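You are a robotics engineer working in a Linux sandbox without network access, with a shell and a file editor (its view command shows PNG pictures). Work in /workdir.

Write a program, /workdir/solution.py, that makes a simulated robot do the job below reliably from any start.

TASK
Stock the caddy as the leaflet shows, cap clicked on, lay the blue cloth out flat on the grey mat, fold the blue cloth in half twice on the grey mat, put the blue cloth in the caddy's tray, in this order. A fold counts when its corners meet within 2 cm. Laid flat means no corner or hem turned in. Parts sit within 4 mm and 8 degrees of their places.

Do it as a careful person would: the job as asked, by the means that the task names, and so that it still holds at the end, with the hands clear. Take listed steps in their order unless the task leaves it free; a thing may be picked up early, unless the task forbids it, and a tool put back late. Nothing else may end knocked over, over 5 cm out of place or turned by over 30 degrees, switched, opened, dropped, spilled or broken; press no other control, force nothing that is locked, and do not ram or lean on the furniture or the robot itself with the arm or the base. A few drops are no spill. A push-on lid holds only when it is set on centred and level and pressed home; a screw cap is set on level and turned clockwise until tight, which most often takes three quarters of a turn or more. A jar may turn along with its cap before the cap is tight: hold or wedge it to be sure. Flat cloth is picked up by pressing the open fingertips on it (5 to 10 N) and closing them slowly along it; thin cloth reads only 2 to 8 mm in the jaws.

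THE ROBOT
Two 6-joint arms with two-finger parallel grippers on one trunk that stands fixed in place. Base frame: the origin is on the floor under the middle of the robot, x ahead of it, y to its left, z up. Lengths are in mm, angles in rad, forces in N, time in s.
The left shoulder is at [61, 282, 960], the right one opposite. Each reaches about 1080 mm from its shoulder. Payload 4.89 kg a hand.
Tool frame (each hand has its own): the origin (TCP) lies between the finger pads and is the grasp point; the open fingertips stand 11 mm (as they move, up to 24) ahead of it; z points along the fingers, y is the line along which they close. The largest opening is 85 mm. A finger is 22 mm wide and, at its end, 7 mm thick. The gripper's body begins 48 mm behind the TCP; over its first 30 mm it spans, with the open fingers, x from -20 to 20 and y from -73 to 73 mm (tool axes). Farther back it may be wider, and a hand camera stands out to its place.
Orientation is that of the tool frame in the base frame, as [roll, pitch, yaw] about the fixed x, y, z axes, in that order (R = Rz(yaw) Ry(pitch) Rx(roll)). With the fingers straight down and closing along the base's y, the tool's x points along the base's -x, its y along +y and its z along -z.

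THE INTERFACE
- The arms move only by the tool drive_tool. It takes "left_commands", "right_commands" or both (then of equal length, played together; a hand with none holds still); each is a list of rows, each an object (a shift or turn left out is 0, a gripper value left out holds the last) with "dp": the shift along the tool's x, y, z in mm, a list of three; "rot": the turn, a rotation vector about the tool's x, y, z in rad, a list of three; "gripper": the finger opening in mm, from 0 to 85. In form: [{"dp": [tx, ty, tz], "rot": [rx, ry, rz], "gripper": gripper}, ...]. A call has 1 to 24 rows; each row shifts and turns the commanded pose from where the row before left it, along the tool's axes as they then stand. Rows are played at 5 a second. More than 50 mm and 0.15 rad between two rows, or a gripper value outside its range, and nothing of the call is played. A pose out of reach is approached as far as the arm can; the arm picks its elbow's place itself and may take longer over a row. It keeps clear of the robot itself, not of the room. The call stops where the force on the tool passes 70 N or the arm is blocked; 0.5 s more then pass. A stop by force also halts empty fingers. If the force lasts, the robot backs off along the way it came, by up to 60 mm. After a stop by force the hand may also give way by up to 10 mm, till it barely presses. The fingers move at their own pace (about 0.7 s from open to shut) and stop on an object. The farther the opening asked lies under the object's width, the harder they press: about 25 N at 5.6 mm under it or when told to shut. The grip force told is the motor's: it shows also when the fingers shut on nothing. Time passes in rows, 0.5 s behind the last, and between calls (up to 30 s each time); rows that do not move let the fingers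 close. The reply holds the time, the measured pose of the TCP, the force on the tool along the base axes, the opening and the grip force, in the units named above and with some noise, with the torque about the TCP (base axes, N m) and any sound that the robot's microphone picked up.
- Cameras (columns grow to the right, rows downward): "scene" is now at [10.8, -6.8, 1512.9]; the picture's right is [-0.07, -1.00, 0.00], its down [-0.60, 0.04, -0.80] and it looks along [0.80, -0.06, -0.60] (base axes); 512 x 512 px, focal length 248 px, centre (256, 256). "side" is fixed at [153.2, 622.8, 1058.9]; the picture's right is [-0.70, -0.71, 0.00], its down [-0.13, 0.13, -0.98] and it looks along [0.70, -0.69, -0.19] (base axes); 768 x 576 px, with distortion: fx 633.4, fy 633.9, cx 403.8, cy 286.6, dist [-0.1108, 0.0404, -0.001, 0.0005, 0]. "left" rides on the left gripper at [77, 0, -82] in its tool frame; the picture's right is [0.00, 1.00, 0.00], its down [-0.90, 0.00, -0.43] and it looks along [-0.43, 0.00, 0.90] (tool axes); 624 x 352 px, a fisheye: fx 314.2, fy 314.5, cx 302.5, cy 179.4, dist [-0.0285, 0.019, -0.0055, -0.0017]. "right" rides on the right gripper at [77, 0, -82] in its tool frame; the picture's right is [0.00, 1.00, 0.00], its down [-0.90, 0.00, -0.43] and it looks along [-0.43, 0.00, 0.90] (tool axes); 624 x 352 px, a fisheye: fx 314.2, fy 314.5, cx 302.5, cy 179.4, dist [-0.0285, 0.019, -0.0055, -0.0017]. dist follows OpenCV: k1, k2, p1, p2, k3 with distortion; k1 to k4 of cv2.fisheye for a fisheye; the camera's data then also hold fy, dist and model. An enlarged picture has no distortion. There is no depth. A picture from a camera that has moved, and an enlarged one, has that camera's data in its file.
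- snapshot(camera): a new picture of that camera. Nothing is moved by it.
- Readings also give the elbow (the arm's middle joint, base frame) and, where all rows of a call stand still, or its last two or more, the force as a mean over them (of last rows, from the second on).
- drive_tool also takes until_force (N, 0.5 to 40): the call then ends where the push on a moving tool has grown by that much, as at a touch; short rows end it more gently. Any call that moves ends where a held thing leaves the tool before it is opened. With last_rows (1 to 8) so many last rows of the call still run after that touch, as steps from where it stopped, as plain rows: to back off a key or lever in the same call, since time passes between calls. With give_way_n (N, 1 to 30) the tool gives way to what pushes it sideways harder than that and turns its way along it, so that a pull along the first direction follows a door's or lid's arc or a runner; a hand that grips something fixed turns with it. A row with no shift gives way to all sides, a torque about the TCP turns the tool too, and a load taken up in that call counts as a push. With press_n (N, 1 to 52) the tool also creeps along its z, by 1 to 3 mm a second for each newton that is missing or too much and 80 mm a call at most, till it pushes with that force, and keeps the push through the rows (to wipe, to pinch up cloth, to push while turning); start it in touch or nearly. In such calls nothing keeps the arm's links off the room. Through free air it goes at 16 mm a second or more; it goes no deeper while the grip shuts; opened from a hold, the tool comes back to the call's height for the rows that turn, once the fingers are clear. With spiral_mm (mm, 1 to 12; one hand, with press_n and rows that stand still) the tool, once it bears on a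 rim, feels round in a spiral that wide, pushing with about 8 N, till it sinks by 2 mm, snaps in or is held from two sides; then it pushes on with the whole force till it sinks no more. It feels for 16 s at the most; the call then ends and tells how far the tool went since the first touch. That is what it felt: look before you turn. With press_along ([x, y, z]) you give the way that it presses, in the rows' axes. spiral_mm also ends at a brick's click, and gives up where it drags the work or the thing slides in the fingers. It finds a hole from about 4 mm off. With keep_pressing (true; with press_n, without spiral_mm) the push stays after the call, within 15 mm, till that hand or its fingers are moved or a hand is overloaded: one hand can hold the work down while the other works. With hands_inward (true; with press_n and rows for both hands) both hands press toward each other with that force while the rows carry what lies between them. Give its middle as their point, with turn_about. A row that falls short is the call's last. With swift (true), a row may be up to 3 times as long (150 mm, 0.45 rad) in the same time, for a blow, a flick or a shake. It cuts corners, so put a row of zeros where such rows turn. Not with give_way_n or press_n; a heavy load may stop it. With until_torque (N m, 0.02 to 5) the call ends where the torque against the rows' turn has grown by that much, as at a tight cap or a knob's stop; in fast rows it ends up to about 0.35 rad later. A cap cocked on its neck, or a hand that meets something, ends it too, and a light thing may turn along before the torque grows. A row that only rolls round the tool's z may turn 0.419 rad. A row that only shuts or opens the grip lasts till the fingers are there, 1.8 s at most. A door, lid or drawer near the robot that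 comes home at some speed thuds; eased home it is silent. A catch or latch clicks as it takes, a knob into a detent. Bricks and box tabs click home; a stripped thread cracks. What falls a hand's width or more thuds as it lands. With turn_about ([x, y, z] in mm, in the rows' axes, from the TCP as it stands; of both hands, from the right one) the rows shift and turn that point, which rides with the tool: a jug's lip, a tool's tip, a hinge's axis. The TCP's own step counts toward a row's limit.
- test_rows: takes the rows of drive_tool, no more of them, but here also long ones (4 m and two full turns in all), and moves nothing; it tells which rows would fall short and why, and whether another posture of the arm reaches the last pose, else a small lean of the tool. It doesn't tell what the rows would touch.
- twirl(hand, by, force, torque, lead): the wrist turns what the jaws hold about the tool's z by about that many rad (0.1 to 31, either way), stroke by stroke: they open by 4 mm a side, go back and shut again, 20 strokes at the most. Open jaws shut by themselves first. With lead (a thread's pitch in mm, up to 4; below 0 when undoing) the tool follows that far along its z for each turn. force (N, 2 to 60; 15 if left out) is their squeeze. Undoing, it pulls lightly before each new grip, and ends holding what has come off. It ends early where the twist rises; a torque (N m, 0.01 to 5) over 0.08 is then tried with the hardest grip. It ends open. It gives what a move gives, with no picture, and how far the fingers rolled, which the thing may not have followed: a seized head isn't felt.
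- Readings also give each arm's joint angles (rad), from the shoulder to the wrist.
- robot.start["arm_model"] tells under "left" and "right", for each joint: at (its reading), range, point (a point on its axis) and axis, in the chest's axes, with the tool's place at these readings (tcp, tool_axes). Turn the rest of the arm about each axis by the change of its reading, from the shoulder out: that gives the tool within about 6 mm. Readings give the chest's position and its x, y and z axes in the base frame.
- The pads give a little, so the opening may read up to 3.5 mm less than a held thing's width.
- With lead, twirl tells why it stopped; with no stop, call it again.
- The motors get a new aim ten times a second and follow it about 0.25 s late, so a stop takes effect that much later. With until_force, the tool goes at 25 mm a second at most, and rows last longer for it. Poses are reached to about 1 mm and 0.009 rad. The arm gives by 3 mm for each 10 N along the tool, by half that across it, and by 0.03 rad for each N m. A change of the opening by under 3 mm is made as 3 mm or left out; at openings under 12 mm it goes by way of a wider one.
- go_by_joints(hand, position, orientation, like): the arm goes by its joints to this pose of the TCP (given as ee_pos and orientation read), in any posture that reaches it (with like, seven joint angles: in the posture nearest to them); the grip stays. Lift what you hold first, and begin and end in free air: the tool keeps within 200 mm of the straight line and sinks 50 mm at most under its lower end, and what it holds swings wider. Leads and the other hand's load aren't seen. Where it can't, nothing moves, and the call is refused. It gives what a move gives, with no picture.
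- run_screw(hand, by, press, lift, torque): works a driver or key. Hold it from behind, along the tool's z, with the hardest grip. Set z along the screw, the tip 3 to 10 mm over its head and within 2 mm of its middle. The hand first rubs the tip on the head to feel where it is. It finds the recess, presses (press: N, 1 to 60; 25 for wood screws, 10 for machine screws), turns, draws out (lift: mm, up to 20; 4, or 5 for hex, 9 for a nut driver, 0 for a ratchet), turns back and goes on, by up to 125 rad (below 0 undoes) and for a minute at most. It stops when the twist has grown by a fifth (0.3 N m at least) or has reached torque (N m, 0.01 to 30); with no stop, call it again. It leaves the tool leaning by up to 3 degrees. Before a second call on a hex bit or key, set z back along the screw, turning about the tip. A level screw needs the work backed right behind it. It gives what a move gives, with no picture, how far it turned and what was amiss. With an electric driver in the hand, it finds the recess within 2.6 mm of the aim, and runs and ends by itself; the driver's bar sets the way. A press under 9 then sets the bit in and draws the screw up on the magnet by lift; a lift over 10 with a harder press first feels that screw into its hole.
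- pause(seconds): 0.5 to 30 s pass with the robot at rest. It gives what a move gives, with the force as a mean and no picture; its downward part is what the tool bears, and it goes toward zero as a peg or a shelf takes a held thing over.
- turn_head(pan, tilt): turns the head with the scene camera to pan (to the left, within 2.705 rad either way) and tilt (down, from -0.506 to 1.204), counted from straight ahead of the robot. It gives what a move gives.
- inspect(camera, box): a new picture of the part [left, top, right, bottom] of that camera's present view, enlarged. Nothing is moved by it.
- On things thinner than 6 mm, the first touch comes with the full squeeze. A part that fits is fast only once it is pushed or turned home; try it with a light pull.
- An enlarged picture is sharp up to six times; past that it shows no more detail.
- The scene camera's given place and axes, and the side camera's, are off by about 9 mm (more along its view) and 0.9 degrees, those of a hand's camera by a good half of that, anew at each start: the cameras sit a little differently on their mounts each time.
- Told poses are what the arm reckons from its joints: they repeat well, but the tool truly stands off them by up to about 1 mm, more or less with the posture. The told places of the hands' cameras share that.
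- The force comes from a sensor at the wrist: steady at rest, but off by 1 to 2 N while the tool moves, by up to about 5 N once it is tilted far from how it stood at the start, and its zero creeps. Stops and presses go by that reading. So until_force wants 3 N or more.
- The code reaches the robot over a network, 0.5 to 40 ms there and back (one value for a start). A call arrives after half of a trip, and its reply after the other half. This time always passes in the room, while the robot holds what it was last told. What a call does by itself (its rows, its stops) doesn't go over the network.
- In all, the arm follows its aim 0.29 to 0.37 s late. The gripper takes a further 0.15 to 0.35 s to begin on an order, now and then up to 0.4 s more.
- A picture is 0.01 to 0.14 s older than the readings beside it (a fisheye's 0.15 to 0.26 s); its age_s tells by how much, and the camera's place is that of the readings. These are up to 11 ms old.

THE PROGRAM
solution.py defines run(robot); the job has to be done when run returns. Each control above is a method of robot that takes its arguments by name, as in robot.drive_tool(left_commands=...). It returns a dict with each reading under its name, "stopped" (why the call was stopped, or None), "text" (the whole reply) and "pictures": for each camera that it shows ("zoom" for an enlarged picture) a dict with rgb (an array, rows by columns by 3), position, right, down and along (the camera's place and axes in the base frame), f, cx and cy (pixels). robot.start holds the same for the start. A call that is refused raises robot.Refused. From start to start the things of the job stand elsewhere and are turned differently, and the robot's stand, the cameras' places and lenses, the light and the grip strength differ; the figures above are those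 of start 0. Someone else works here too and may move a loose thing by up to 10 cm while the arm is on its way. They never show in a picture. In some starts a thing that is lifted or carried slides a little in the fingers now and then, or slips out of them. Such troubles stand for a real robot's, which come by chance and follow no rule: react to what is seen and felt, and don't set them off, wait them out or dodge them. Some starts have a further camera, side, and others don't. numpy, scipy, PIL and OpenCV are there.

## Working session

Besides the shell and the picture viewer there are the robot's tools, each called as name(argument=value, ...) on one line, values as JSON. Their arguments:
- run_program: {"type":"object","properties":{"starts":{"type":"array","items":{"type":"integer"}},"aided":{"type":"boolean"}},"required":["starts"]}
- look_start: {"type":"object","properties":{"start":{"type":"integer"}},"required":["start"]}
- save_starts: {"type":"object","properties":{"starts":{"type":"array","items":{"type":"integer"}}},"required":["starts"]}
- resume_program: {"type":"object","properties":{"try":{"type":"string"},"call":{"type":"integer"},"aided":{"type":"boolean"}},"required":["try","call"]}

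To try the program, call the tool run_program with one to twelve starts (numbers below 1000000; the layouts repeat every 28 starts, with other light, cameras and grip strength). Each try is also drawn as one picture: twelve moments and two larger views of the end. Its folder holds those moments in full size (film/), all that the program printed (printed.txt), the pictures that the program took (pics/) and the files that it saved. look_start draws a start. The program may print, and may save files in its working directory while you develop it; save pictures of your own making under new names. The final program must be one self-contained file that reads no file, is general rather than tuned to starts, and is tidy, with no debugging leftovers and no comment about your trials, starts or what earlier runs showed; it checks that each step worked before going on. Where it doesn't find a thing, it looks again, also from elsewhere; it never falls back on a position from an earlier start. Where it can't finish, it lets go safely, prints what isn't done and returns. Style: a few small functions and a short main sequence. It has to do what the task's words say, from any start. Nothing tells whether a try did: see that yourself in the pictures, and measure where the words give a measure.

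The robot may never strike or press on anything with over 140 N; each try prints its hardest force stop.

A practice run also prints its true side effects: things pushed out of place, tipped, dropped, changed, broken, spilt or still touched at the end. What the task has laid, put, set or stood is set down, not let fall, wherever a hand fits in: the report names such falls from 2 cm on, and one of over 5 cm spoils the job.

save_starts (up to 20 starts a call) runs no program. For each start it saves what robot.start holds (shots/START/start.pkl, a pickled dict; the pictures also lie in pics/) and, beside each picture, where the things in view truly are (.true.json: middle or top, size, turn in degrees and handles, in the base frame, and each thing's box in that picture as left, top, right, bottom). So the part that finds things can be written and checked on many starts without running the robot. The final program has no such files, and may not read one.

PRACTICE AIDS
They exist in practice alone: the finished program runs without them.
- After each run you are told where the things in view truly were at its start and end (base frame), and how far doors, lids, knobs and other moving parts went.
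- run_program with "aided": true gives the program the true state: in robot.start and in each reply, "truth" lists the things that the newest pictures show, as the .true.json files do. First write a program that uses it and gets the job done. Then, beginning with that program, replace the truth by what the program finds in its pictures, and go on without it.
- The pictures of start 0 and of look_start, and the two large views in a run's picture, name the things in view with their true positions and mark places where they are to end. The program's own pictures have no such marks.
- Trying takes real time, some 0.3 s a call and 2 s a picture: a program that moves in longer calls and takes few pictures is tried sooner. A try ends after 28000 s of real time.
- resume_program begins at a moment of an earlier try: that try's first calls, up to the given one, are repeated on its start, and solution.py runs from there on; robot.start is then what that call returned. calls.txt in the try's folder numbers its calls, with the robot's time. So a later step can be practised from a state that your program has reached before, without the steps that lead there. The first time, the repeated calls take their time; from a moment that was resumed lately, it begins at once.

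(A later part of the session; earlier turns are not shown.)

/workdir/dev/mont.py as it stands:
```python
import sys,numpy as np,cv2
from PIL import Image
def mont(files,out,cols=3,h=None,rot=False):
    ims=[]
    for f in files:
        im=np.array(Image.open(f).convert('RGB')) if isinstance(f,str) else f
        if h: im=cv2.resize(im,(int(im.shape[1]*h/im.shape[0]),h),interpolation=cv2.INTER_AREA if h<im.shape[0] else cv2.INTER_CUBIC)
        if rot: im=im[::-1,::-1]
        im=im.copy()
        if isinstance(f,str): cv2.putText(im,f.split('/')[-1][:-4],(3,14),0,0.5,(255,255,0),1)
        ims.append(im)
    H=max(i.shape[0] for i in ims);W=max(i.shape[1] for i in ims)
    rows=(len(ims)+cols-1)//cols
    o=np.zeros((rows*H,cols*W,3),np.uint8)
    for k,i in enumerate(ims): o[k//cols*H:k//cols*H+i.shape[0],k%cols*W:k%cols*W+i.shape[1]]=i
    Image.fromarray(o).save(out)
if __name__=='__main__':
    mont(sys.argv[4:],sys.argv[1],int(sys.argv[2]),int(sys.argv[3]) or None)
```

run_program(starts=[0,1,3,4,6,9,10,11,17,18,20,22])

```text
start 0: the program ran to its end; ended at 48 s after 50 calls; force stops 0; side effects: none; picture: runs/010_start0/film.png
truly, at the start (base frame, mm): screen cleaner middle [870.0, 331.0, 786.0], turned -112.0 degrees; dust blower middle [939.0, 270.0, 796.0], turned -98.0 degrees; lens brush middle [836.0, 212.0, 787.0], turned -99.0 degrees; swab tube middle [947.0, 328.0, 781.0], turned -90.0 degrees; sprayer cap middle [975.0, 194.0, 753.0], turned -81.0 degrees; blue cloth middle [756.0, 256.0, 757.0], its own corners [[801.0, 354.0, 741.0], [755.0, 279.0, 741.0], [644.0, 172.0, 741.0], [820.0, 243.0, 741.0]], 21% lying open; grey mat top [825.0, -50.0, 740.0], turned -90.0 degrees; caddy's tray top [775.0, -372.0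, 744.0], turned -90.0 degrees; screen care caddy middle [800.0, -372.0, 753.0], turned -90.0 degrees
truly, at the end (base frame, mm): screen cleaner middle [870.0, 331.0, 786.0], turned -112.0 degrees; dust blower middle [939.0, 270.0, 796.0], turned -98.0 degrees; lens brush middle [836.0, 212.0, 787.0], turned -99.0 degrees; swab tube middle [947.0, 328.0, 781.0], turned -90.0 degrees; sprayer cap middle [975.0, 194.0, 753.0], turned -81.0 degrees; blue cloth middle [756.0, 256.0, 757.0], its own corners [[801.0, 354.0, 741.0], [755.0, 279.0, 741.0], [644.0, 172.0, 741.0], [820.0, 243.0, 741.0]], 21% lying open; grey mat top [825.0, -50.0, 740.0], turned -90.0 degrees; caddy's tray top [775.0, -372.0, 744.0], turned -90.0 degrees; screen care caddy middle [800.0, -372.0, 753.0], turned -90.0 degrees
right [760, -50, 1040] [ 0.  -1.5 -1. ] [ 0.0006 -0.     -0.0016] 754
   later [ 0.  -1.5 -1.1] [ 0.0006 -0.     -0.0016]
right [780, -110, 900] [ 0.9  0.2 -0.1] [-0.      0.0016  0.0018] 698
   later [ 0.9  0.2 -0.1] [-0.      0.0016  0.0018]
right [780, -50, 1000] [-0.5  1.2 -0.5] [-0.0012 -0.0051  0.0026] 754
   later [-0.3  0.8 -0.2] [ 0.0005 -0.0061 -0.0014]
right [720, -50, 900] [42.5  1.1 71.8] [-0.2285  0.1978 -2.0032] 687
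   later [42.6  1.4 71.8] [-0.2307  0.1988 -2.0041]
left [760, -50, 1040] [0.5 1.6 1. ] [-0.0004  0.     -0.0006] 801
   later [0.5 1.7 0.8] [-0.0004  0.     -0.0006]
left [780, 10, 900] [-0.7 -0.9 -0.4] [ 0.002  -0.0036 -0.0018] 741
   later [-0.7 -1.  -0.3] [ 0.002  -0.0036 -0.0018]
left [780, -50, 1000] [0.7 0.4 0.6] [-0.0015  0.0014 -0.0006] 802
   later [0.8 0.6 0.3] [-0.0015  0.0014  0.0014]
left [720, -50, 900] [40.6 -1.5 68. ] [0.219  0.1958 1.8909] 730
   later [40.6 -1.6 68.1] [0.219  0.1959 1.8919]
61.891329288482666

start 1: the program ran to its end; ended at 48 s after 50 calls; force stops 0; side effects: none; picture: runs/010_start1/film.png
truly, at the start (base frame, mm): screen cleaner middle [1001.0, 185.0, 786.0], turned -68.0 degrees; dust blower middle [864.0, 264.0, 796.0], turned -91.0 degrees; lens brush middle [948.0, 209.0, 787.0], turned -77.0 degrees; swab tube middle [855.0, 364.0, 781.0], turned -53.0 degrees; sprayer cap middle [856.0, 199.0, 753.0], turned -101.0 degrees; blue cloth middle [756.0, 256.0, 757.0], its own corners [[801.0, 354.0, 741.0], [755.0, 279.0, 741.0], [644.0, 172.0, 741.0], [820.0, 243.0, 741.0]], 21% lying open; grey mat top [825.0, -50.0, 740.0], turned -90.0 degrees; caddy's tray top [775.0, -372.0, 744.0], turned -90.0 degrees; screen care caddy middle [800.0, -372.0, 753.0], turned -90.0 degrees
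truly, at the end (base frame, mm): screen cleaner middle [1001.0, 185.0, 786.0], turned -68.0 degrees; dust blower middle [864.0, 264.0, 796.0], turned -91.0 degrees; lens brush middle [948.0, 209.0, 787.0], turned -77.0 degrees; swab tube middle [855.0, 364.0, 781.0], turned -53.0 degrees; sprayer cap middle [856.0, 199.0, 753.0], turned -101.0 degrees; blue cloth middle [756.0, 256.0, 757.0], its own corners [[801.0, 354.0, 741.0], [755.0, 279.0, 741.0], [644.0, 172.0, 741.0], [820.0, 243.0, 741.0]], 21% lying open; grey mat top [825.0, -50.0, 740.0], turned -90.0 degrees; caddy's tray top [775.0, -372.0, 744.0], turned -90.0 degrees; screen care caddy middle [800.0, -372.0, 753.0], turned -90.0 degrees
right [760, -50, 1040] [-0.4 -0.7 -1.7] [-0.0006 -0.      0.0004] 754
   later [-0.5 -0.6 -1.7] [-0.0006 -0.      0.0004]
right [780, -110, 900] [0.1 0.3 0. ] [-0.002  -0.0036 -0.0022] 698
   later [0.1 0.3 0.1] [-0.002  -0.0036 -0.0022]
right [780, -50, 1000] [ 0.   0.4 -0.1] [-0.0031  0.0077  0.0046] 754
   later [-0.1  0.2  0.1] [-0.0022  0.0072  0.0006]
right [720, -50, 900] [43.7  1.6 72.6] [-0.232   0.1953 -2.0038] 687
   later [43.7  1.5 72.5] [-0.2319  0.1956 -2.0057]
left [760, -50, 1040] [ 0.  -0.4  0.8] [0.0016 0.     0.0006] 801
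   later [0.3 0.  0.6] [0.0006 0.     0.0006]
left [780, 10, 900] [-0.6 -0.2  0. ] [ 0.002   0.0056 -0.0008] 741
   later [-0.5 -0.2  0.3] [0.004  0.0036 0.0012]
left [780, -50, 1000] [-0.4  0.3  0.2] [-0.0021 -0.0036 -0.0026] 802
   later [-0.5  0.3  0.2] [-0.0002 -0.0048  0.0004]
left [720, -50, 900] [40.3 -1.3 67.8] [0.2116 0.1884 1.8901] 730
   later [40.3 -1.3 67.8] [0.2115 0.1886 1.8921]
62.12090468406677

start 3: the program ran to its end; ended at 47 s after 50 calls; force stops 0; side effects: none; picture: runs/010_start3/film.png
truly, at the start (base frame, mm): screen cleaner middle [1017.0, 274.0, 786.0], turned -91.0 degrees; dust blower middle [879.0, 230.0, 796.0], turned -98.0 degrees; lens brush middle [944.0, 190.0, 787.0], turned -130.0 degrees; swab tube middle [958.0, 297.0, 781.0], turned -54.0 degrees; sprayer cap middle [826.0, 161.0, 753.0], turned -88.0 degrees; blue cloth middle [756.0, 256.0, 757.0], its own corners [[801.0, 354.0, 741.0], [755.0, 279.0, 741.0], [644.0, 172.0, 741.0], [820.0, 243.0, 741.0]], 21% lying open; grey mat top [825.0, -50.0, 740.0], turned -90.0 degrees; caddy's tray top [775.0, -372.0, 744.0], turned -90.0 degrees; screen care caddy middle [800.0, -372.0, 753.0], turned -90.0 degrees
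truly, at the end (base frame, mm): screen cleaner middle [1017.0, 274.0, 786.0], turned -91.0 degrees; dust blower middle [879.0, 230.0, 796.0], turned -98.0 degrees; lens brush middle [944.0, 190.0, 787.0], turned -130.0 degrees; swab tube middle [958.0, 297.0, 781.0], turned -54.0 degrees; sprayer cap middle [826.0, 161.0, 753.0], turned -88.0 degrees; blue cloth middle [756.0, 256.0, 757.0], its own corners [[801.0, 354.0, 741.0], [755.0, 279.0, 741.0], [644.0, 172.0, 741.0], [820.0, 243.0, 741.0]], 21% lying open; grey mat top [825.0, -50.0, 740.0], turned -90.0 degrees; caddy's tray top [775.0, -372.0, 744.0], turned -90.0 degrees; screen care caddy middle [800.0, -372.0, 753.0], turned -90.0 degrees
right [760, -50, 1040] [ 0.1 -0.6 -3.4] [-0.0036  0.003  -0.0016] 754
   later [ 0.2 -0.5 -3.3] [-0.0036  0.003  -0.0016]
right [780, -110, 900] [1.1 0.3 0.7] [-0.003  -0.0006  0.0018] 698
   later [1.1 0.2 0.7] [-0.003  -0.0006  0.0018]
right [780, -50, 1000] [-0.4  0.  -1.2] [-0.0017 -0.0036  0.0036] 754
   later [-0.4  0.1 -1. ] [-0.0017 -0.0036  0.0026]
right [720, -50, 900] [42.5  0.9 72.3] [-0.2311  0.2012 -2.0026] 687
   later [42.6  0.9 72.2] [-0.231   0.2014 -2.0036]
left [760, -50, 1040] [ 0.4 -0.3 -0.6] [0.0016 0.002  0.0006] 801
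   later [ 0.6  0.  -0.8] [-0.0004  0.002   0.0006]
left [780, 10, 900] [0.7 0.2 0.7] [-0.      0.0006  0.0002] 741
   later [0.8 0.1 0.3] [ 0.     -0.0016  0.0022]
left [780, -50, 1000] [-0.7  0.2  0. ] [ 0.0017 -0.0036 -0.0026] 802
   later [-0.8  0.1  0.2] [ 0.0007 -0.0042 -0.0006]
left [720, -50, 900] [40.3 -0.8 68.6] [0.2188 0.1927 1.8874] 730
   later [40.4 -0.8 68.6] [0.2172 0.1901 1.8899]
62.38650369644165

start 4: the program ran to its end; ended at 47 s after 50 calls; force stops 0; side effects: none; picture: runs/010_start4/film.png
truly, at the start (base frame, mm): screen cleaner middle [833.0, 322.0, 786.0], turned -112.0 degrees; dust blower middle [911.0, 234.0, 796.0], turned -111.0 degrees; lens brush middle [918.0, 172.0, 787.0], turned -79.0 degrees; swab tube middle [946.0, 350.0, 781.0], turned -123.0 degrees; sprayer cap middle [835.0, 187.0, 753.0], turned -81.0 degrees; blue cloth middle [756.0, 257.0, 757.0], its own corners [[800.0, 354.0, 741.0], [754.0, 279.0, 741.0], [644.0, 172.0, 741.0], [820.0, 243.0, 741.0]], 21% lying open; grey mat top [825.0, -50.0, 740.0], turned -90.0 degrees; caddy's tray top [775.0, -372.0, 744.0], turned -90.0 degrees
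truly, at the end (base frame, mm): screen cleaner middle [833.0, 322.0, 786.0], turned -112.0 degrees; dust blower middle [911.0, 234.0, 796.0], turned -111.0 degrees; lens brush middle [918.0, 172.0, 787.0], turned -79.0 degrees; swab tube middle [946.0, 350.0, 781.0], turned -123.0 degrees; sprayer cap middle [835.0, 187.0, 753.0], turned -81.0 degrees; blue cloth middle [756.0, 257.0, 757.0], its own corners [[800.0, 354.0, 741.0], [754.0, 279.0, 741.0], [644.0, 172.0, 741.0], [820.0, 243.0, 741.0]], 21% lying open; grey mat top [825.0, -50.0, 740.0], turned -90.0 degrees; caddy's tray top [775.0, -372.0, 744.0], turned -90.0 degrees; screen care caddy middle [800.0, -372.0, 753.0], turned -90.0 degrees
right [760, -50, 1040] [ 0.6 -0.9 -0.8] [-0.0006 -0.      0.0016] 754
   later [ 0.6 -0.9 -0.8] [-0.0006 -0.      0.0016]
right [780, -110, 900] [ 0.6  0.1 -0.6] [-0.005  -0.0004 -0.0052] 698
   later [ 0.6  0.1 -0.6] [-0.005  -0.0004 -0.0052]
right [780, -50, 1000] [-1.2  0.3  0.3] [-0.0029 -0.0018  0.0026] 754
   later [-1.1  0.2  0.4] [-0.0012 -0.0028  0.0006]
right [720, -50, 900] [43.2  1.4 72.8] [-0.2306  0.1991 -2.0061] 687
   later [43.1  1.3 72.8] [-0.2327  0.2002 -2.008 ]
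left [760, -50, 1040] [-0.6  0.1  0.8] [ 0.0016 -0.002   0.0004] 801
   later [-0.4  0.   0.4] [0.0006 0.     0.0004]
left [780, 10, 900] [-0.1  0.1 -0.1] [0.003  0.0016 0.0002] 741
   later [-0.1  0.2  0.2] [0.003  0.0016 0.0022]
left [780, -50, 1000] [ 0.1 -0.3 -0.6] [ 0.0022 -0.0068 -0.0006] 802
   later [-0.1 -0.2 -0.7] [ 0.0022 -0.0068  0.0014]
left [720, -50, 900] [40.6 -0.5 68.4] [0.2184 0.1937 1.8944] 730
   later [40.6 -0.5 68.4] [0.2184 0.1937 1.8944]
59.88738536834717

start 6: the program ran to its end; ended at 46 s after 50 calls; force stops 0; side effects: none; picture: runs/010_start6/film.png
truly, at the start (base frame, mm): screen cleaner middle [945.0, 303.0, 786.0], turned -123.0 degrees; dust blower middle [941.0, 228.0, 796.0], turned -82.0 degrees; lens brush middle [830.0, 167.0, 787.0], turned -58.0 degrees; swab tube middle [824.0, 351.0, 781.0], turned -59.0 degrees; sprayer cap middle [848.0, 224.0, 753.0], turned -79.0 degrees; blue cloth middle [756.0, 256.0, 757.0], its own corners [[801.0, 354.0, 741.0], [755.0, 279.0, 741.0], [644.0, 172.0, 741.0], [820.0, 243.0, 741.0]], 21% lying open; grey mat top [825.0, -50.0, 740.0], turned -90.0 degrees; caddy's tray top [775.0, -372.0, 744.0], turned -90.0 degrees; screen care caddy middle [800.0, -372.0, 753.0], turned -90.0 degrees
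truly, at the end (base frame, mm): screen cleaner middle [945.0, 303.0, 786.0], turned -123.0 degrees; dust blower middle [941.0, 228.0, 796.0], turned -82.0 degrees; lens brush middle [830.0, 167.0, 787.0], turned -58.0 degrees; swab tube middle [824.0, 351.0, 781.0], turned -59.0 degrees; sprayer cap middle [848.0, 224.0, 753.0], turned -79.0 degrees; blue cloth middle [756.0, 256.0, 757.0], its own corners [[801.0, 354.0, 741.0], [755.0, 279.0, 741.0], [644.0, 172.0, 741.0], [820.0, 243.0, 741.0]], 21% lying open; grey mat top [825.0, -50.0, 740.0], turned -90.0 degrees; caddy's tray top [775.0, -372.0, 744.0], turned -90.0 degrees; leaflet middle [1111.0, 48.0, 873.0], turned -94.0 degrees; screen care caddy middle [800.0, -372.0, 753.0], turned -90.0 degrees
right [760, -50, 1040] [-1.2  1.  -1.7] [-0.0016  0.002  -0.0006] 754
   later [-0.4 -0.3 -1.4] [ 0.0006 -0.     -0.0006]
right [780, -110, 900] [ 0.  -0.1  0.6] [ 0.      0.0046 -0.0002] 698
   later [0.  0.  0.8] [ 0.      0.0036 -0.0022]
right [780, -50, 1000] [-0.7  0.2  0.3] [-0.0031 -0.0063  0.0026] 754
   later [-0.4  0.3 -0.2] [-0.0031 -0.0063  0.0006]
right [720, -50, 900] [42.6  0.9 72.5] [-0.2282  0.1918 -2.0064] 687
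   later [42.7  0.9 72.5] [-0.2282  0.1919 -2.0074]
left [760, -50, 1040] [-0.1 -0.4 -0.5] [0.0016 0.     0.0006] 801
   later [-0.1 -0.1  0. ] [0.0004 0.     0.0006]
left [780, 10, 900] [-0.1  0.2 -0.3] [-0.      0.0006  0.0002] 741
   later [-0.1  0.3 -0.5] [-0.      0.0006  0.0012]
left [780, -50, 1000] [-0.2 -0.4  0.6] [-0.0014 -0.0008 -0.0046] 802
   later [-0.3 -0.3  0.6] [-0.0014 -0.0008 -0.0026]
left [720, -50, 900] [40.6 -1.4 68.4] [0.2157 0.183  1.8872] 730
   later [40.6 -1.5 68.6] [0.2157 0.183  1.8872]
55.89313745498657

start 9: the program ran to its end; ended at 47 s after 50 calls; force stops 0; side effects: none; picture: runs/010_start9/film.png
truly, at the start (base frame, mm): screen cleaner middle [833.0, 190.0, 786.0], turned -98.0 degrees; dust blower middle [927.0, 246.0, 796.0], turned -68.0 degrees; lens brush middle [978.0, 187.0, 787.0], turned -103.0 degrees; swab tube middle [858.0, 281.0, 781.0], turned -81.0 degrees; sprayer cap middle [899.0, 161.0, 753.0], turned -85.0 degrees; blue cloth middle [756.0, 256.0, 757.0], its own corners [[801.0, 354.0, 741.0], [755.0, 279.0, 741.0], [644.0, 172.0, 741.0], [820.0, 243.0, 741.0]], 21% lying open; grey mat top [825.0, -50.0, 740.0], turned -90.0 degrees; caddy's tray top [775.0, -372.0, 744.0], turned -90.0 degrees
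truly, at the end (base frame, mm): screen cleaner middle [833.0, 190.0, 786.0], turned -98.0 degrees; dust blower middle [927.0, 246.0, 796.0], turned -68.0 degrees; lens brush middle [978.0, 187.0, 787.0], turned -103.0 degrees; swab tube middle [858.0, 281.0, 781.0], turned -81.0 degrees; sprayer cap middle [899.0, 161.0, 753.0], turned -85.0 degrees; blue cloth middle [756.0, 256.0, 757.0], its own corners [[801.0, 354.0, 741.0], [755.0, 279.0, 741.0], [644.0, 172.0, 741.0], [820.0, 243.0, 741.0]], 21% lying open; grey mat top [825.0, -50.0, 740.0], turned -90.0 degrees; caddy's tray top [775.0, -372.0, 744.0], turned -90.0 degrees; screen care caddy middle [800.0, -372.0, 753.0], turned -90.0 degrees
right [760, -50, 1040] [-0.5 -0.1 -0.8] [-0.0036  0.002  -0.0016] 754
   later [-0.5 -0.1 -0.8] [-0.0056  0.002  -0.0016]
right [780, -110, 900] [0.5 0.5 0. ] [-0.      0.0006  0.0018] 698
   later [0.5 0.5 0. ] [-0.      0.0006  0.0018]
right [780, -50, 1000] [-0.6  0.4 -0.8] [-0.0003  0.0025  0.0036] 754
   later [-0.6  0.4 -0.6] [-0.0003  0.0025  0.0026]
right [720, -50, 900] [42.8  1.8 72.5] [-0.2293  0.2023 -2.0054] 687
   later [42.8  1.7 72.4] [-0.2295  0.202  -2.0035]
left [760, -50, 1040] [ 0.  -0.1  0.3] [ 0.0016 -0.     -0.0016] 801
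   later [-0.1  0.1  0.4] [ 0.0004 -0.     -0.0004]
left [780, 10, 900] [ 0.   0.  -0.5] [ 0.002   0.0056 -0.0038] 741
   later [ 0.1  0.1 -0.3] [ 0.004   0.0036 -0.0018]
left [780, -50, 1000] [-0.5  0.1  0.2] [-0.0003 -0.0025  0.0024] 802
   later [-0.4  0.1  0.3] [-0.001  -0.0053  0.0024]
left [720, -50, 900] [40.8 -0.2 68.6] [0.2098 0.1941 1.8909] 730
   later [40.8 -0.1 69. ] [0.2098 0.1941 1.8909]
57.440272092819214

start 10: the program ran to its end; ended at 48 s after 50 calls; force stops 0; side effects: none; picture: runs/010_start10/film.png
truly, at the start (base frame, mm): screen cleaner middle [850.0, 239.0, 786.0], turned -103.0 degrees; dust blower middle [923.0, 257.0, 796.0], turned -53.0 degrees; lens brush middle [946.0, 166.0, 787.0], turned -95.0 degrees; swab tube middle [1038.0, 342.0, 781.0], turned -116.0 degrees; sprayer cap middle [884.0, 161.0, 753.0], turned -74.0 degrees; blue cloth middle [756.0, 256.0, 757.0], its own corners [[801.0, 354.0, 741.0], [755.0, 279.0, 741.0], [644.0, 172.0, 741.0], [820.0, 243.0, 741.0]], 21% lying open; grey mat top [825.0, -50.0, 740.0], turned -90.0 degrees; caddy's tray top [775.0, -372.0, 744.0], turned -90.0 degrees; screen care caddy middle [800.0, -372.0, 753.0], turned -90.0 degrees
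truly, at the end (base frame, mm): screen cleaner middle [850.0, 239.0, 786.0], turned -103.0 degrees; dust blower middle [923.0, 257.0, 796.0], turned -53.0 degrees; lens brush middle [946.0, 166.0, 787.0], turned -95.0 degrees; swab tube middle [1038.0, 342.0, 781.0], turned -116.0 degrees; sprayer cap middle [884.0, 161.0, 753.0], turned -74.0 degrees; blue cloth middle [756.0, 256.0, 757.0], its own corners [[801.0, 354.0, 741.0], [755.0, 279.0, 741.0], [644.0, 172.0, 741.0], [820.0, 243.0, 741.0]], 21% lying open; grey mat top [825.0, -50.0, 740.0], turned -90.0 degrees; caddy's tray top [775.0, -372.0, 744.0], turned -90.0 degrees; screen care caddy middle [800.0, -372.0, 753.0], turned -90.0 degrees; leaflet middle [1148.0, 42.0, 873.0], turned -99.0 degrees
right [760, -50, 1040] [ 0.4 -1.3 -0.4] [-0.0006 -0.002  -0.0016] 754
   later [ 0.4 -1.3 -0.5] [-0.0006 -0.002  -0.0016]
right [780, -110, 900] [ 0.2  0.7 -0.4] [-0.005   0.0046 -0.0002] 698
   later [ 0.2  0.7 -0.4] [-0.005   0.0046 -0.0002]
right [780, -50, 1000] [-1.1 -0.7  1. ] [ 0.0031 -0.0019 -0.0014] 754
   later [-1.  -0.9  0.9] [ 0.0041 -0.0001 -0.0024]
right [720, -50, 900] [42.8  0.6 72.7] [-0.2299  0.201  -2.0037] 687
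   later [42.9  0.5 72.7] [-0.2298  0.2013 -2.0057]
left [760, -50, 1040] [0.8 1.2 1.3] [-0.0006  0.     -0.0004] 801
   later [0.8 1.1 1.2] [-0.0006  0.     -0.0004]
left [780, 10, 900] [-0.2 -0.4 -0.9] [ 0.001   0.0016 -0.0018] 741
   later [-0.1 -0.4 -0.9] [ 0.001   0.0016 -0.0018]
left [780, -50, 1000] [ 0.  -0.5  0. ] [-0.0005 -0.0061  0.0014] 802
   later [-0.1 -0.4 -0.3] [-0.0005 -0.0061  0.0034]
left [720, -50, 900] [40.6 -1.6 67.7] [0.2167 0.1917 1.8855] 730
   later [40.6 -1.5 67.9] [0.2166 0.192  1.8875]
57.16965699195862

start 11: the program ran to its end; ended at 48 s after 50 calls; force stops 0; side effects: none; picture: runs/010_start11/film.png
truly, at the start (base frame, mm): screen cleaner middle [1026.0, 309.0, 786.0], turned -79.0 degrees; dust blower middle [897.0, 282.0, 796.0], turned -85.0 degrees; lens brush middle [806.0, 174.0, 787.0], turned -102.0 degrees; swab tube middle [957.0, 357.0, 781.0], turned -78.0 degrees; sprayer cap middle [937.0, 170.0, 753.0], turned -103.0 degrees; blue cloth middle [756.0, 256.0, 757.0], its own corners [[801.0, 354.0, 741.0], [755.0, 279.0, 741.0], [644.0, 172.0, 741.0], [820.0, 243.0, 741.0]], 21% lying open; grey mat top [825.0, -50.0, 740.0], turned -90.0 degrees; caddy's tray top [775.0, -372.0, 744.0], turned -90.0 degrees
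truly, at the end (base frame, mm): screen cleaner middle [1026.0, 309.0, 786.0], turned -79.0 degrees; dust blower middle [897.0, 282.0, 796.0], turned -85.0 degrees; lens brush middle [806.0, 174.0, 787.0], turned -102.0 degrees; swab tube middle [957.0, 357.0, 781.0], turned -78.0 degrees; sprayer cap middle [937.0, 170.0, 753.0], turned -103.0 degrees; blue cloth middle [756.0, 256.0, 757.0], its own corners [[801.0, 354.0, 741.0], [755.0, 279.0, 741.0], [644.0, 172.0, 741.0], [820.0, 243.0, 741.0]], 21% lying open; grey mat top [825.0, -50.0, 740.0], turned -90.0 degrees; caddy's tray top [775.0, -372.0, 744.0], turned -90.0 degrees; screen care caddy middle [800.0, -372.0, 753.0], turned -90.0 degrees
right [760, -50, 1040] [ 0.3 -1.7 -1.8] [-0.0056  0.003   0.0006] 754
   later [ 0.3 -1.7 -1.9] [-0.0056  0.003   0.0006]
right [780, -110, 900] [ 0.5  0.9 -0.2] [-0.002   0.0016 -0.0012] 698
   later [ 0.6  0.9 -0.1] [-0.002   0.0016 -0.0012]
right [780, -50, 1000] [-0.1  0.6  0. ] [ 0.0005 -0.0061  0.0026] 754
   later [-0.1  0.4  0.1] [ 0.0005 -0.0061  0.0006]
right [720, -50, 900] [42.9  1.1 72.5] [-0.2242  0.2026 -2.0032] 687
   later [42.9  1.  72.3] [-0.2251  0.2036 -2.0071]
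left [760, -50, 1040] [1.1 0.3 0.4] [ 0.0016 -0.     -0.0016] 801
   later [1.3 0.4 0.2] [ 0.0006 -0.     -0.0016]
left [780, 10, 900] [ 0.2  0.  -0.4] [0.002  0.0036 0.0072] 741
   later [ 0.2  0.  -0.1] [0.004  0.0036 0.0082]
left [780, -50, 1000] [-1.5  0.2 -0.8] [-0.0021 -0.0036 -0.0026] 802
   later [-1.2  0.2 -0.5] [-0.0033 -0.0054 -0.0026]
left [720, -50, 900] [40.3  0.1 68.7] [0.213  0.1953 1.8918] 730
   later [40.5 -0.1 68.7] [0.2138 0.193  1.8913]
61.774064779281616

start 17: the program ran to its end; ended at 47 s after 50 calls; force stops 0; side effects: none; picture: runs/010_start17/film.png
truly, at the start (base frame, mm): screen cleaner middle [840.0, 335.0, 786.0], turned -57.0 degrees; dust blower middle [1006.0, 187.0, 796.0], turned -88.0 degrees; lens brush middle [917.0, 214.0, 787.0], turned -105.0 degrees; swab tube middle [864.0, 236.0, 781.0], turned -101.0 degrees; sprayer cap middle [919.0, 164.0, 753.0], turned -65.0 degrees; blue cloth middle [756.0, 256.0, 757.0], its own corners [[801.0, 354.0, 741.0], [755.0, 279.0, 741.0], [644.0, 172.0, 741.0], [820.0, 243.0, 741.0]], 21% lying open; grey mat top [825.0, -50.0, 740.0], turned -90.0 degrees; caddy's tray top [775.0, -372.0, 744.0], turned -90.0 degrees; screen care caddy middle [800.0, -372.0, 753.0], turned -90.0 degrees
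truly, at the end (base frame, mm): screen cleaner middle [840.0, 335.0, 786.0], turned -57.0 degrees; dust blower middle [1006.0, 187.0, 796.0], turned -88.0 degrees; lens brush middle [917.0, 214.0, 787.0], turned -105.0 degrees; swab tube middle [864.0, 236.0, 781.0], turned -101.0 degrees; sprayer cap middle [919.0, 164.0, 753.0], turned -65.0 degrees; blue cloth middle [756.0, 256.0, 757.0], its own corners [[801.0, 354.0, 741.0], [755.0, 279.0, 741.0], [644.0, 172.0, 741.0], [820.0, 243.0, 741.0]], 21% lying open; grey mat top [825.0, -50.0, 740.0], turned -90.0 degrees; caddy's tray top [775.0, -372.0, 744.0], turned -90.0 degrees; screen care caddy middle [800.0, -372.0, 753.0], turned -90.0 degrees
right [760, -50, 1040] [ 1.  -0.7 -1.9] [ 0.0006 -0.     -0.0016] 754
   later [ 0.8 -0.4 -1.6] [ 0.0006 -0.     -0.0016]
right [780, -110, 900] [0.  0.4 0.6] [-0.      0.0036  0.0018] 698
   later [0.  0.5 0.6] [-0.      0.0036  0.0018]
right [780, -50, 1000] [-1.1  0.6 -0.4] [-0.0031 -0.004  -0.0014] 754
   later [-1.   0.5 -0.4] [-0.0021 -0.0023 -0.0024]
right [720, -50, 900] [42.9  0.2 72.2] [-0.2271  0.1949 -2.0047] 687
   later [42.9  0.3 72.1] [-0.2261  0.1974 -2.0063]
left [760, -50, 1040] [-0.6 -0.2  0.8] [ 0.0016 -0.002  -0.0006] 801
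   later [-0.3  0.   0. ] [ 0.0004 -0.     -0.0006]
left [780, 10, 900] [ 0.3 -0.2 -0.5] [0.004  0.0036 0.0002] 741
   later [ 0.4 -0.2 -0.3] [0.004  0.0036 0.0042]
left [780, -50, 1000] [-1.5  0.2  0.2] [-0.0021 -0.0036 -0.0056] 802
   later [-1.6  0.5  0.4] [-0.0031 -0.0018 -0.0026]
left [720, -50, 900] [40.2 -0.2 69.1] [0.2122 0.1943 1.8869] 730
   later [40.2 -0.3 69.1] [0.2132 0.1949 1.8889]
56.61374115943909

start 18: the program ran to its end; ended at 47 s after 50 calls; force stops 0; side effects: none; picture: runs/010_start18/film.png
truly, at the start (base frame, mm): screen cleaner middle [859.0, 222.0, 786.0], turned -96.0 degrees; dust blower middle [921.0, 229.0, 796.0], turned -101.0 degrees; lens brush middle [947.0, 171.0, 787.0], turned -90.0 degrees; swab tube middle [908.0, 359.0, 781.0], turned -111.0 degrees; sprayer cap middle [907.0, 167.0, 753.0], turned -87.0 degrees; blue cloth middle [756.0, 256.0, 757.0], its own corners [[801.0, 354.0, 741.0], [755.0, 279.0, 741.0], [644.0, 172.0, 741.0], [820.0, 243.0, 741.0]], 21% lying open; grey mat top [825.0, -50.0, 740.0], turned -90.0 degrees; caddy's tray top [775.0, -372.0, 744.0], turned -90.0 degrees; screen care caddy middle [800.0, -372.0, 753.0], turned -90.0 degrees
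truly, at the end (base frame, mm): screen cleaner middle [859.0, 222.0, 786.0], turned -96.0 degrees; dust blower middle [921.0, 229.0, 796.0], turned -101.0 degrees; lens brush middle [947.0, 171.0, 787.0], turned -90.0 degrees; swab tube middle [908.0, 359.0, 781.0], turned -111.0 degrees; sprayer cap middle [907.0, 167.0, 753.0], turned -87.0 degrees; blue cloth middle [756.0, 256.0, 757.0], its own corners [[801.0, 354.0, 741.0], [755.0, 279.0, 741.0], [644.0, 172.0, 741.0], [820.0, 243.0, 741.0]], 21% lying open; grey mat top [825.0, -50.0, 740.0], turned -90.0 degrees; caddy's tray top [775.0, -372.0, 744.0], turned -90.0 degrees; leaflet middle [1104.0, 67.0, 873.0], turned -97.0 degrees; screen care caddy middle [800.0, -372.0, 753.0], turned -90.0 degrees
right [760, -50, 1040] [ 0.9 -0.2 -1. ] [-0.0056 -0.004  -0.0004] 754
   later [ 0.9 -0.2 -1. ] [-0.0056 -0.004  -0.0004]
right [780, -110, 900] [-0.9  1.2  0.4] [ 0.      0.0036 -0.0022] 698
   later [-0.8  1.2  0.5] [ 0.      0.0036 -0.0022]
right [780, -50, 1000] [-0.2 -0.2 -0.5] [ 0.0048 -0.0029  0.0046] 754
   later [-0.2 -0.5 -0.8] [ 0.0038 -0.0046  0.0046]
right [720, -50, 900] [42.2  0.9 72.4] [-0.2299  0.2044 -2.001 ] 687
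   later [42.2  0.9 72.4] [-0.2298  0.2047 -2.003 ]
left [760, -50, 1040] [ 0.9 -0.2 -0.9] [0.0016 0.     0.0004] 801
   later [ 0.9 -0.2 -0.7] [0.0016 0.     0.0004]
left [780, 10, 900] [-0.2  0.4  0.6] [ 0.002  -0.0016  0.0002] 741
   later [-0.3  0.2  0.6] [ 0.002  -0.0006  0.0002]
left [780, -50, 1000] [ 0.5  0.5 -0.5] [0.0003 0.0002 0.0014] 802
   later [ 0.6  0.5 -0.5] [-0.0014 -0.0008  0.0034]
left [720, -50, 900] [40.4 -1.  67.5] [0.2143 0.1916 1.8895] 730
   later [40.4 -1.  67.5] [0.2165 0.1923 1.8895]
60.650169134140015

start 20: the program ran to its end; ended at 45 s after 50 calls; force stops 0; side effects: none; picture: runs/010_start20/film.png
truly, at the start (base frame, mm): screen cleaner middle [811.0, 163.0, 786.0], turned -76.0 degrees; dust blower middle [876.0, 276.0, 796.0], turned -93.0 degrees; lens brush middle [917.0, 212.0, 787.0], turned -68.0 degrees; swab tube middle [969.0, 244.0, 781.0], turned -89.0 degrees; sprayer cap middle [874.0, 203.0, 753.0], turned -75.0 degrees; blue cloth middle [756.0, 256.0, 757.0], its own corners [[801.0, 354.0, 741.0], [755.0, 279.0, 741.0], [644.0, 172.0, 741.0], [820.0, 243.0, 741.0]], 21% lying open; grey mat top [825.0, -50.0, 740.0], turned -90.0 degrees; caddy's tray top [775.0, -372.0, 744.0], turned -90.0 degrees
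truly, at the end (base frame, mm): screen cleaner middle [811.0, 163.0, 786.0], turned -76.0 degrees; dust blower middle [876.0, 276.0, 796.0], turned -93.0 degrees; lens brush middle [917.0, 212.0, 787.0], turned -68.0 degrees; swab tube middle [969.0, 244.0, 781.0], turned -89.0 degrees; sprayer cap middle [874.0, 203.0, 753.0], turned -75.0 degrees; blue cloth middle [756.0, 256.0, 757.0], its own corners [[801.0, 354.0, 741.0], [755.0, 279.0, 741.0], [644.0, 172.0, 741.0], [820.0, 243.0, 741.0]], 21% lying open; grey mat top [825.0, -50.0, 740.0], turned -90.0 degrees; caddy's tray top [775.0, -372.0, 744.0], turned -90.0 degrees; screen care caddy middle [800.0, -372.0, 753.0], turned -90.0 degrees
right [760, -50, 1040] [-1.2  0.4 -3.1] [-0.0046 -0.002  -0.0016] 754
   later [-1.3  0.4 -3. ] [-0.0036 -0.004  -0.0016]
right [780, -110, 900] [0.  0.1 1. ] [-0.      0.0056  0.0058] 698
   later [0.1 0.  0.5] [-0.      0.0056  0.0038]
right [780, -50, 1000] [-0.2  0.1 -0.4] [-0.0031 -0.004   0.0006] 754
   later [-0.2  0.  -0.1] [-0.0026 -0.0031 -0.0014]
right [720, -50, 900] [43.   0.9 72.5] [-0.2321  0.2018 -2.0036] 687
   later [43.   1.  72.5] [-0.232   0.2021 -2.0056]
left [760, -50, 1040] [-0.6 -0.4 -0.3] [ 0.0016 -0.     -0.0016] 801
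   later [-0.7  0.8  0.2] [-0.0004 -0.      0.0006]
left [780, 10, 900] [-0.1 -0.8  0.4] [0.002  0.0036 0.0022] 741
   later [ 0.  -0.8  0.4] [0.004  0.0016 0.0032]
left [780, -50, 1000] [-0.9  0.8 -0.4] [-0.0038 -0.0046 -0.0056] 802
   later [-0.9  0.9 -0.1] [-0.0048 -0.0029 -0.0036]
left [720, -50, 900] [40.9 -0.7 68.3] [0.2157 0.1948 1.891 ] 730
   later [40.8 -0.7 68.3] [0.2156 0.1949 1.892 ]
63.16654706001282

start 22: the program ran to its end; ended at 47 s after 50 calls; force stops 0; side effects: none; picture: runs/010_start22/film.png
truly, at the start (base frame, mm): screen cleaner middle [1030.0, 191.0, 786.0], turned -51.0 degrees; dust blower middle [931.0, 260.0, 796.0], turned -96.0 degrees; lens brush middle [831.0, 207.0, 787.0], turned -124.0 degrees; swab tube middle [914.0, 354.0, 781.0], turned -109.0 degrees; sprayer cap middle [952.0, 182.0, 753.0], turned -122.0 degrees; blue cloth middle [756.0, 256.0, 757.0], its own corners [[801.0, 354.0, 741.0], [755.0, 279.0, 741.0], [644.0, 172.0, 741.0], [820.0, 243.0, 741.0]], 21% lying open; grey mat top [825.0, -50.0, 740.0], turned -90.0 degrees; caddy's tray top [775.0, -372.0, 744.0], turned -90.0 degrees; screen care caddy middle [800.0, -372.0, 753.0], turned -90.0 degrees
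truly, at the end (base frame, mm): screen cleaner middle [1030.0, 191.0, 786.0], turned -51.0 degrees; dust blower middle [931.0, 260.0, 796.0], turned -96.0 degrees; lens brush middle [831.0, 207.0, 787.0], turned -124.0 degrees; swab tube middle [914.0, 354.0, 781.0], turned -109.0 degrees; sprayer cap middle [952.0, 182.0, 753.0], turned -122.0 degrees; blue cloth middle [756.0, 256.0, 757.0], its own corners [[801.0, 354.0, 741.0], [755.0, 279.0, 741.0], [644.0, 172.0, 741.0], [820.0, 243.0, 741.0]], 21% lying open; grey mat top [825.0, -50.0, 740.0], turned -90.0 degrees; caddy's tray top [775.0, -372.0, 744.0], turned -90.0 degrees; screen care caddy middle [800.0, -372.0, 753.0], turned -90.0 degrees
right [760, -50, 1040] [ 1.3 -0.7 -1.8] [-0.0046  0.003  -0.0016] 754
   later [ 1.3 -0.7 -1.8] [-0.0046  0.003  -0.0016]
right [780, -110, 900] [-0.5  0.   0.3] [-0.002  -0.0016  0.0018] 698
   later [-0.2 -0.1  0.2] [-0.002  -0.0056  0.0018]
right [780, -50, 1000] [0.2 1.  0.2] [0.0067 0.0041 0.0006] 754
   later [0.2 1.  0.1] [0.0067 0.0041 0.0006]
right [720, -50, 900] [43.3  1.4 72.4] [-0.2365  0.2072 -2.0027] 687
   later [43.4  1.3 72.2] [-0.2355  0.2097 -2.0043]
left [760, -50, 1040] [-0.4 -0.4  0.7] [0.0016 0.     0.0004] 801
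   later [-0.3 -0.5  0.4] [-0.0004 -0.      0.0004]
left [780, 10, 900] [-0.2 -0.6 -0.2] [0.002  0.0036 0.0032] 741
   later [-0.1 -0.5  0. ] [0.002  0.0036 0.0032]
left [780, -50, 1000] [-0.8  1.1 -0.3] [ 0.0005 -0.0079 -0.0056] 802
   later [-0.8  1.1  0. ] [-0.0005 -0.0061 -0.0056]
left [720, -50, 900] [40.6  0.3 68.8] [0.2099 0.1938 1.8889] 730
   later [40.6  0.2 68.7] [0.2109 0.1945 1.8909]
60.53347396850586
```

```bash
cd /workdir; ls -l --time-style=full-iso runs/010_start*/printed.txt | awk '{print $7,$9}'; P=runs/010_start4/pics; ls $P/*.png | tr '\n' ' ' | sed 's/runs.010_start4.pics.//g'; python3 dev/mont.py view/a.png 4 280 $(ls $P/*.png | grep -v 000_ | awk 'NR<=3 || (NR<=11 && NR%2==0) || (NR>=12 && NR<=14) || (NR>14 && NR<=22 && NR%2==1) || NR>22')
```

```text
11:46:51.485739926 runs/010_start0/printed.txt
11:46:28.073739301 runs/010_start1/printed.txt
11:46:21.941739138 runs/010_start10/printed.txt
11:46:55.149740023 runs/010_start11/printed.txt
11:46:21.409739124 runs/010_start17/printed.txt
11:46:32.965739432 runs/010_start18/printed.txt
11:46:29.765739346 runs/010_start20/printed.txt
11:46:56.393740056 runs/010_start22/printed.txt
11:46:53.637739983 runs/010_start3/printed.txt
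11:46:51.513739926 runs/010_start4/printed.txt
11:47:00.909740177 runs/010_start6/printed.txt
11:46:24.285739200 runs/010_start9/printed.txt
000_left.png 000_right.png 000_scene.png 000_side.png 003_scene.png 004_scene.png 005_zoom.png 006_zoom.png 008_right.png 010_right.png 013_right.png 015_right.png 017_right.png 019_right.png 022_right.png 024_right.png 026_right.png 029_right.png 030_zoom.png 034_left.png 036_left.png 038_left.png 041_left.png 043_left.png 045_left.png 048_left.png 050_left.png 052_left.png 053_zoom.png 056_left.png 057_zoom.png 
```

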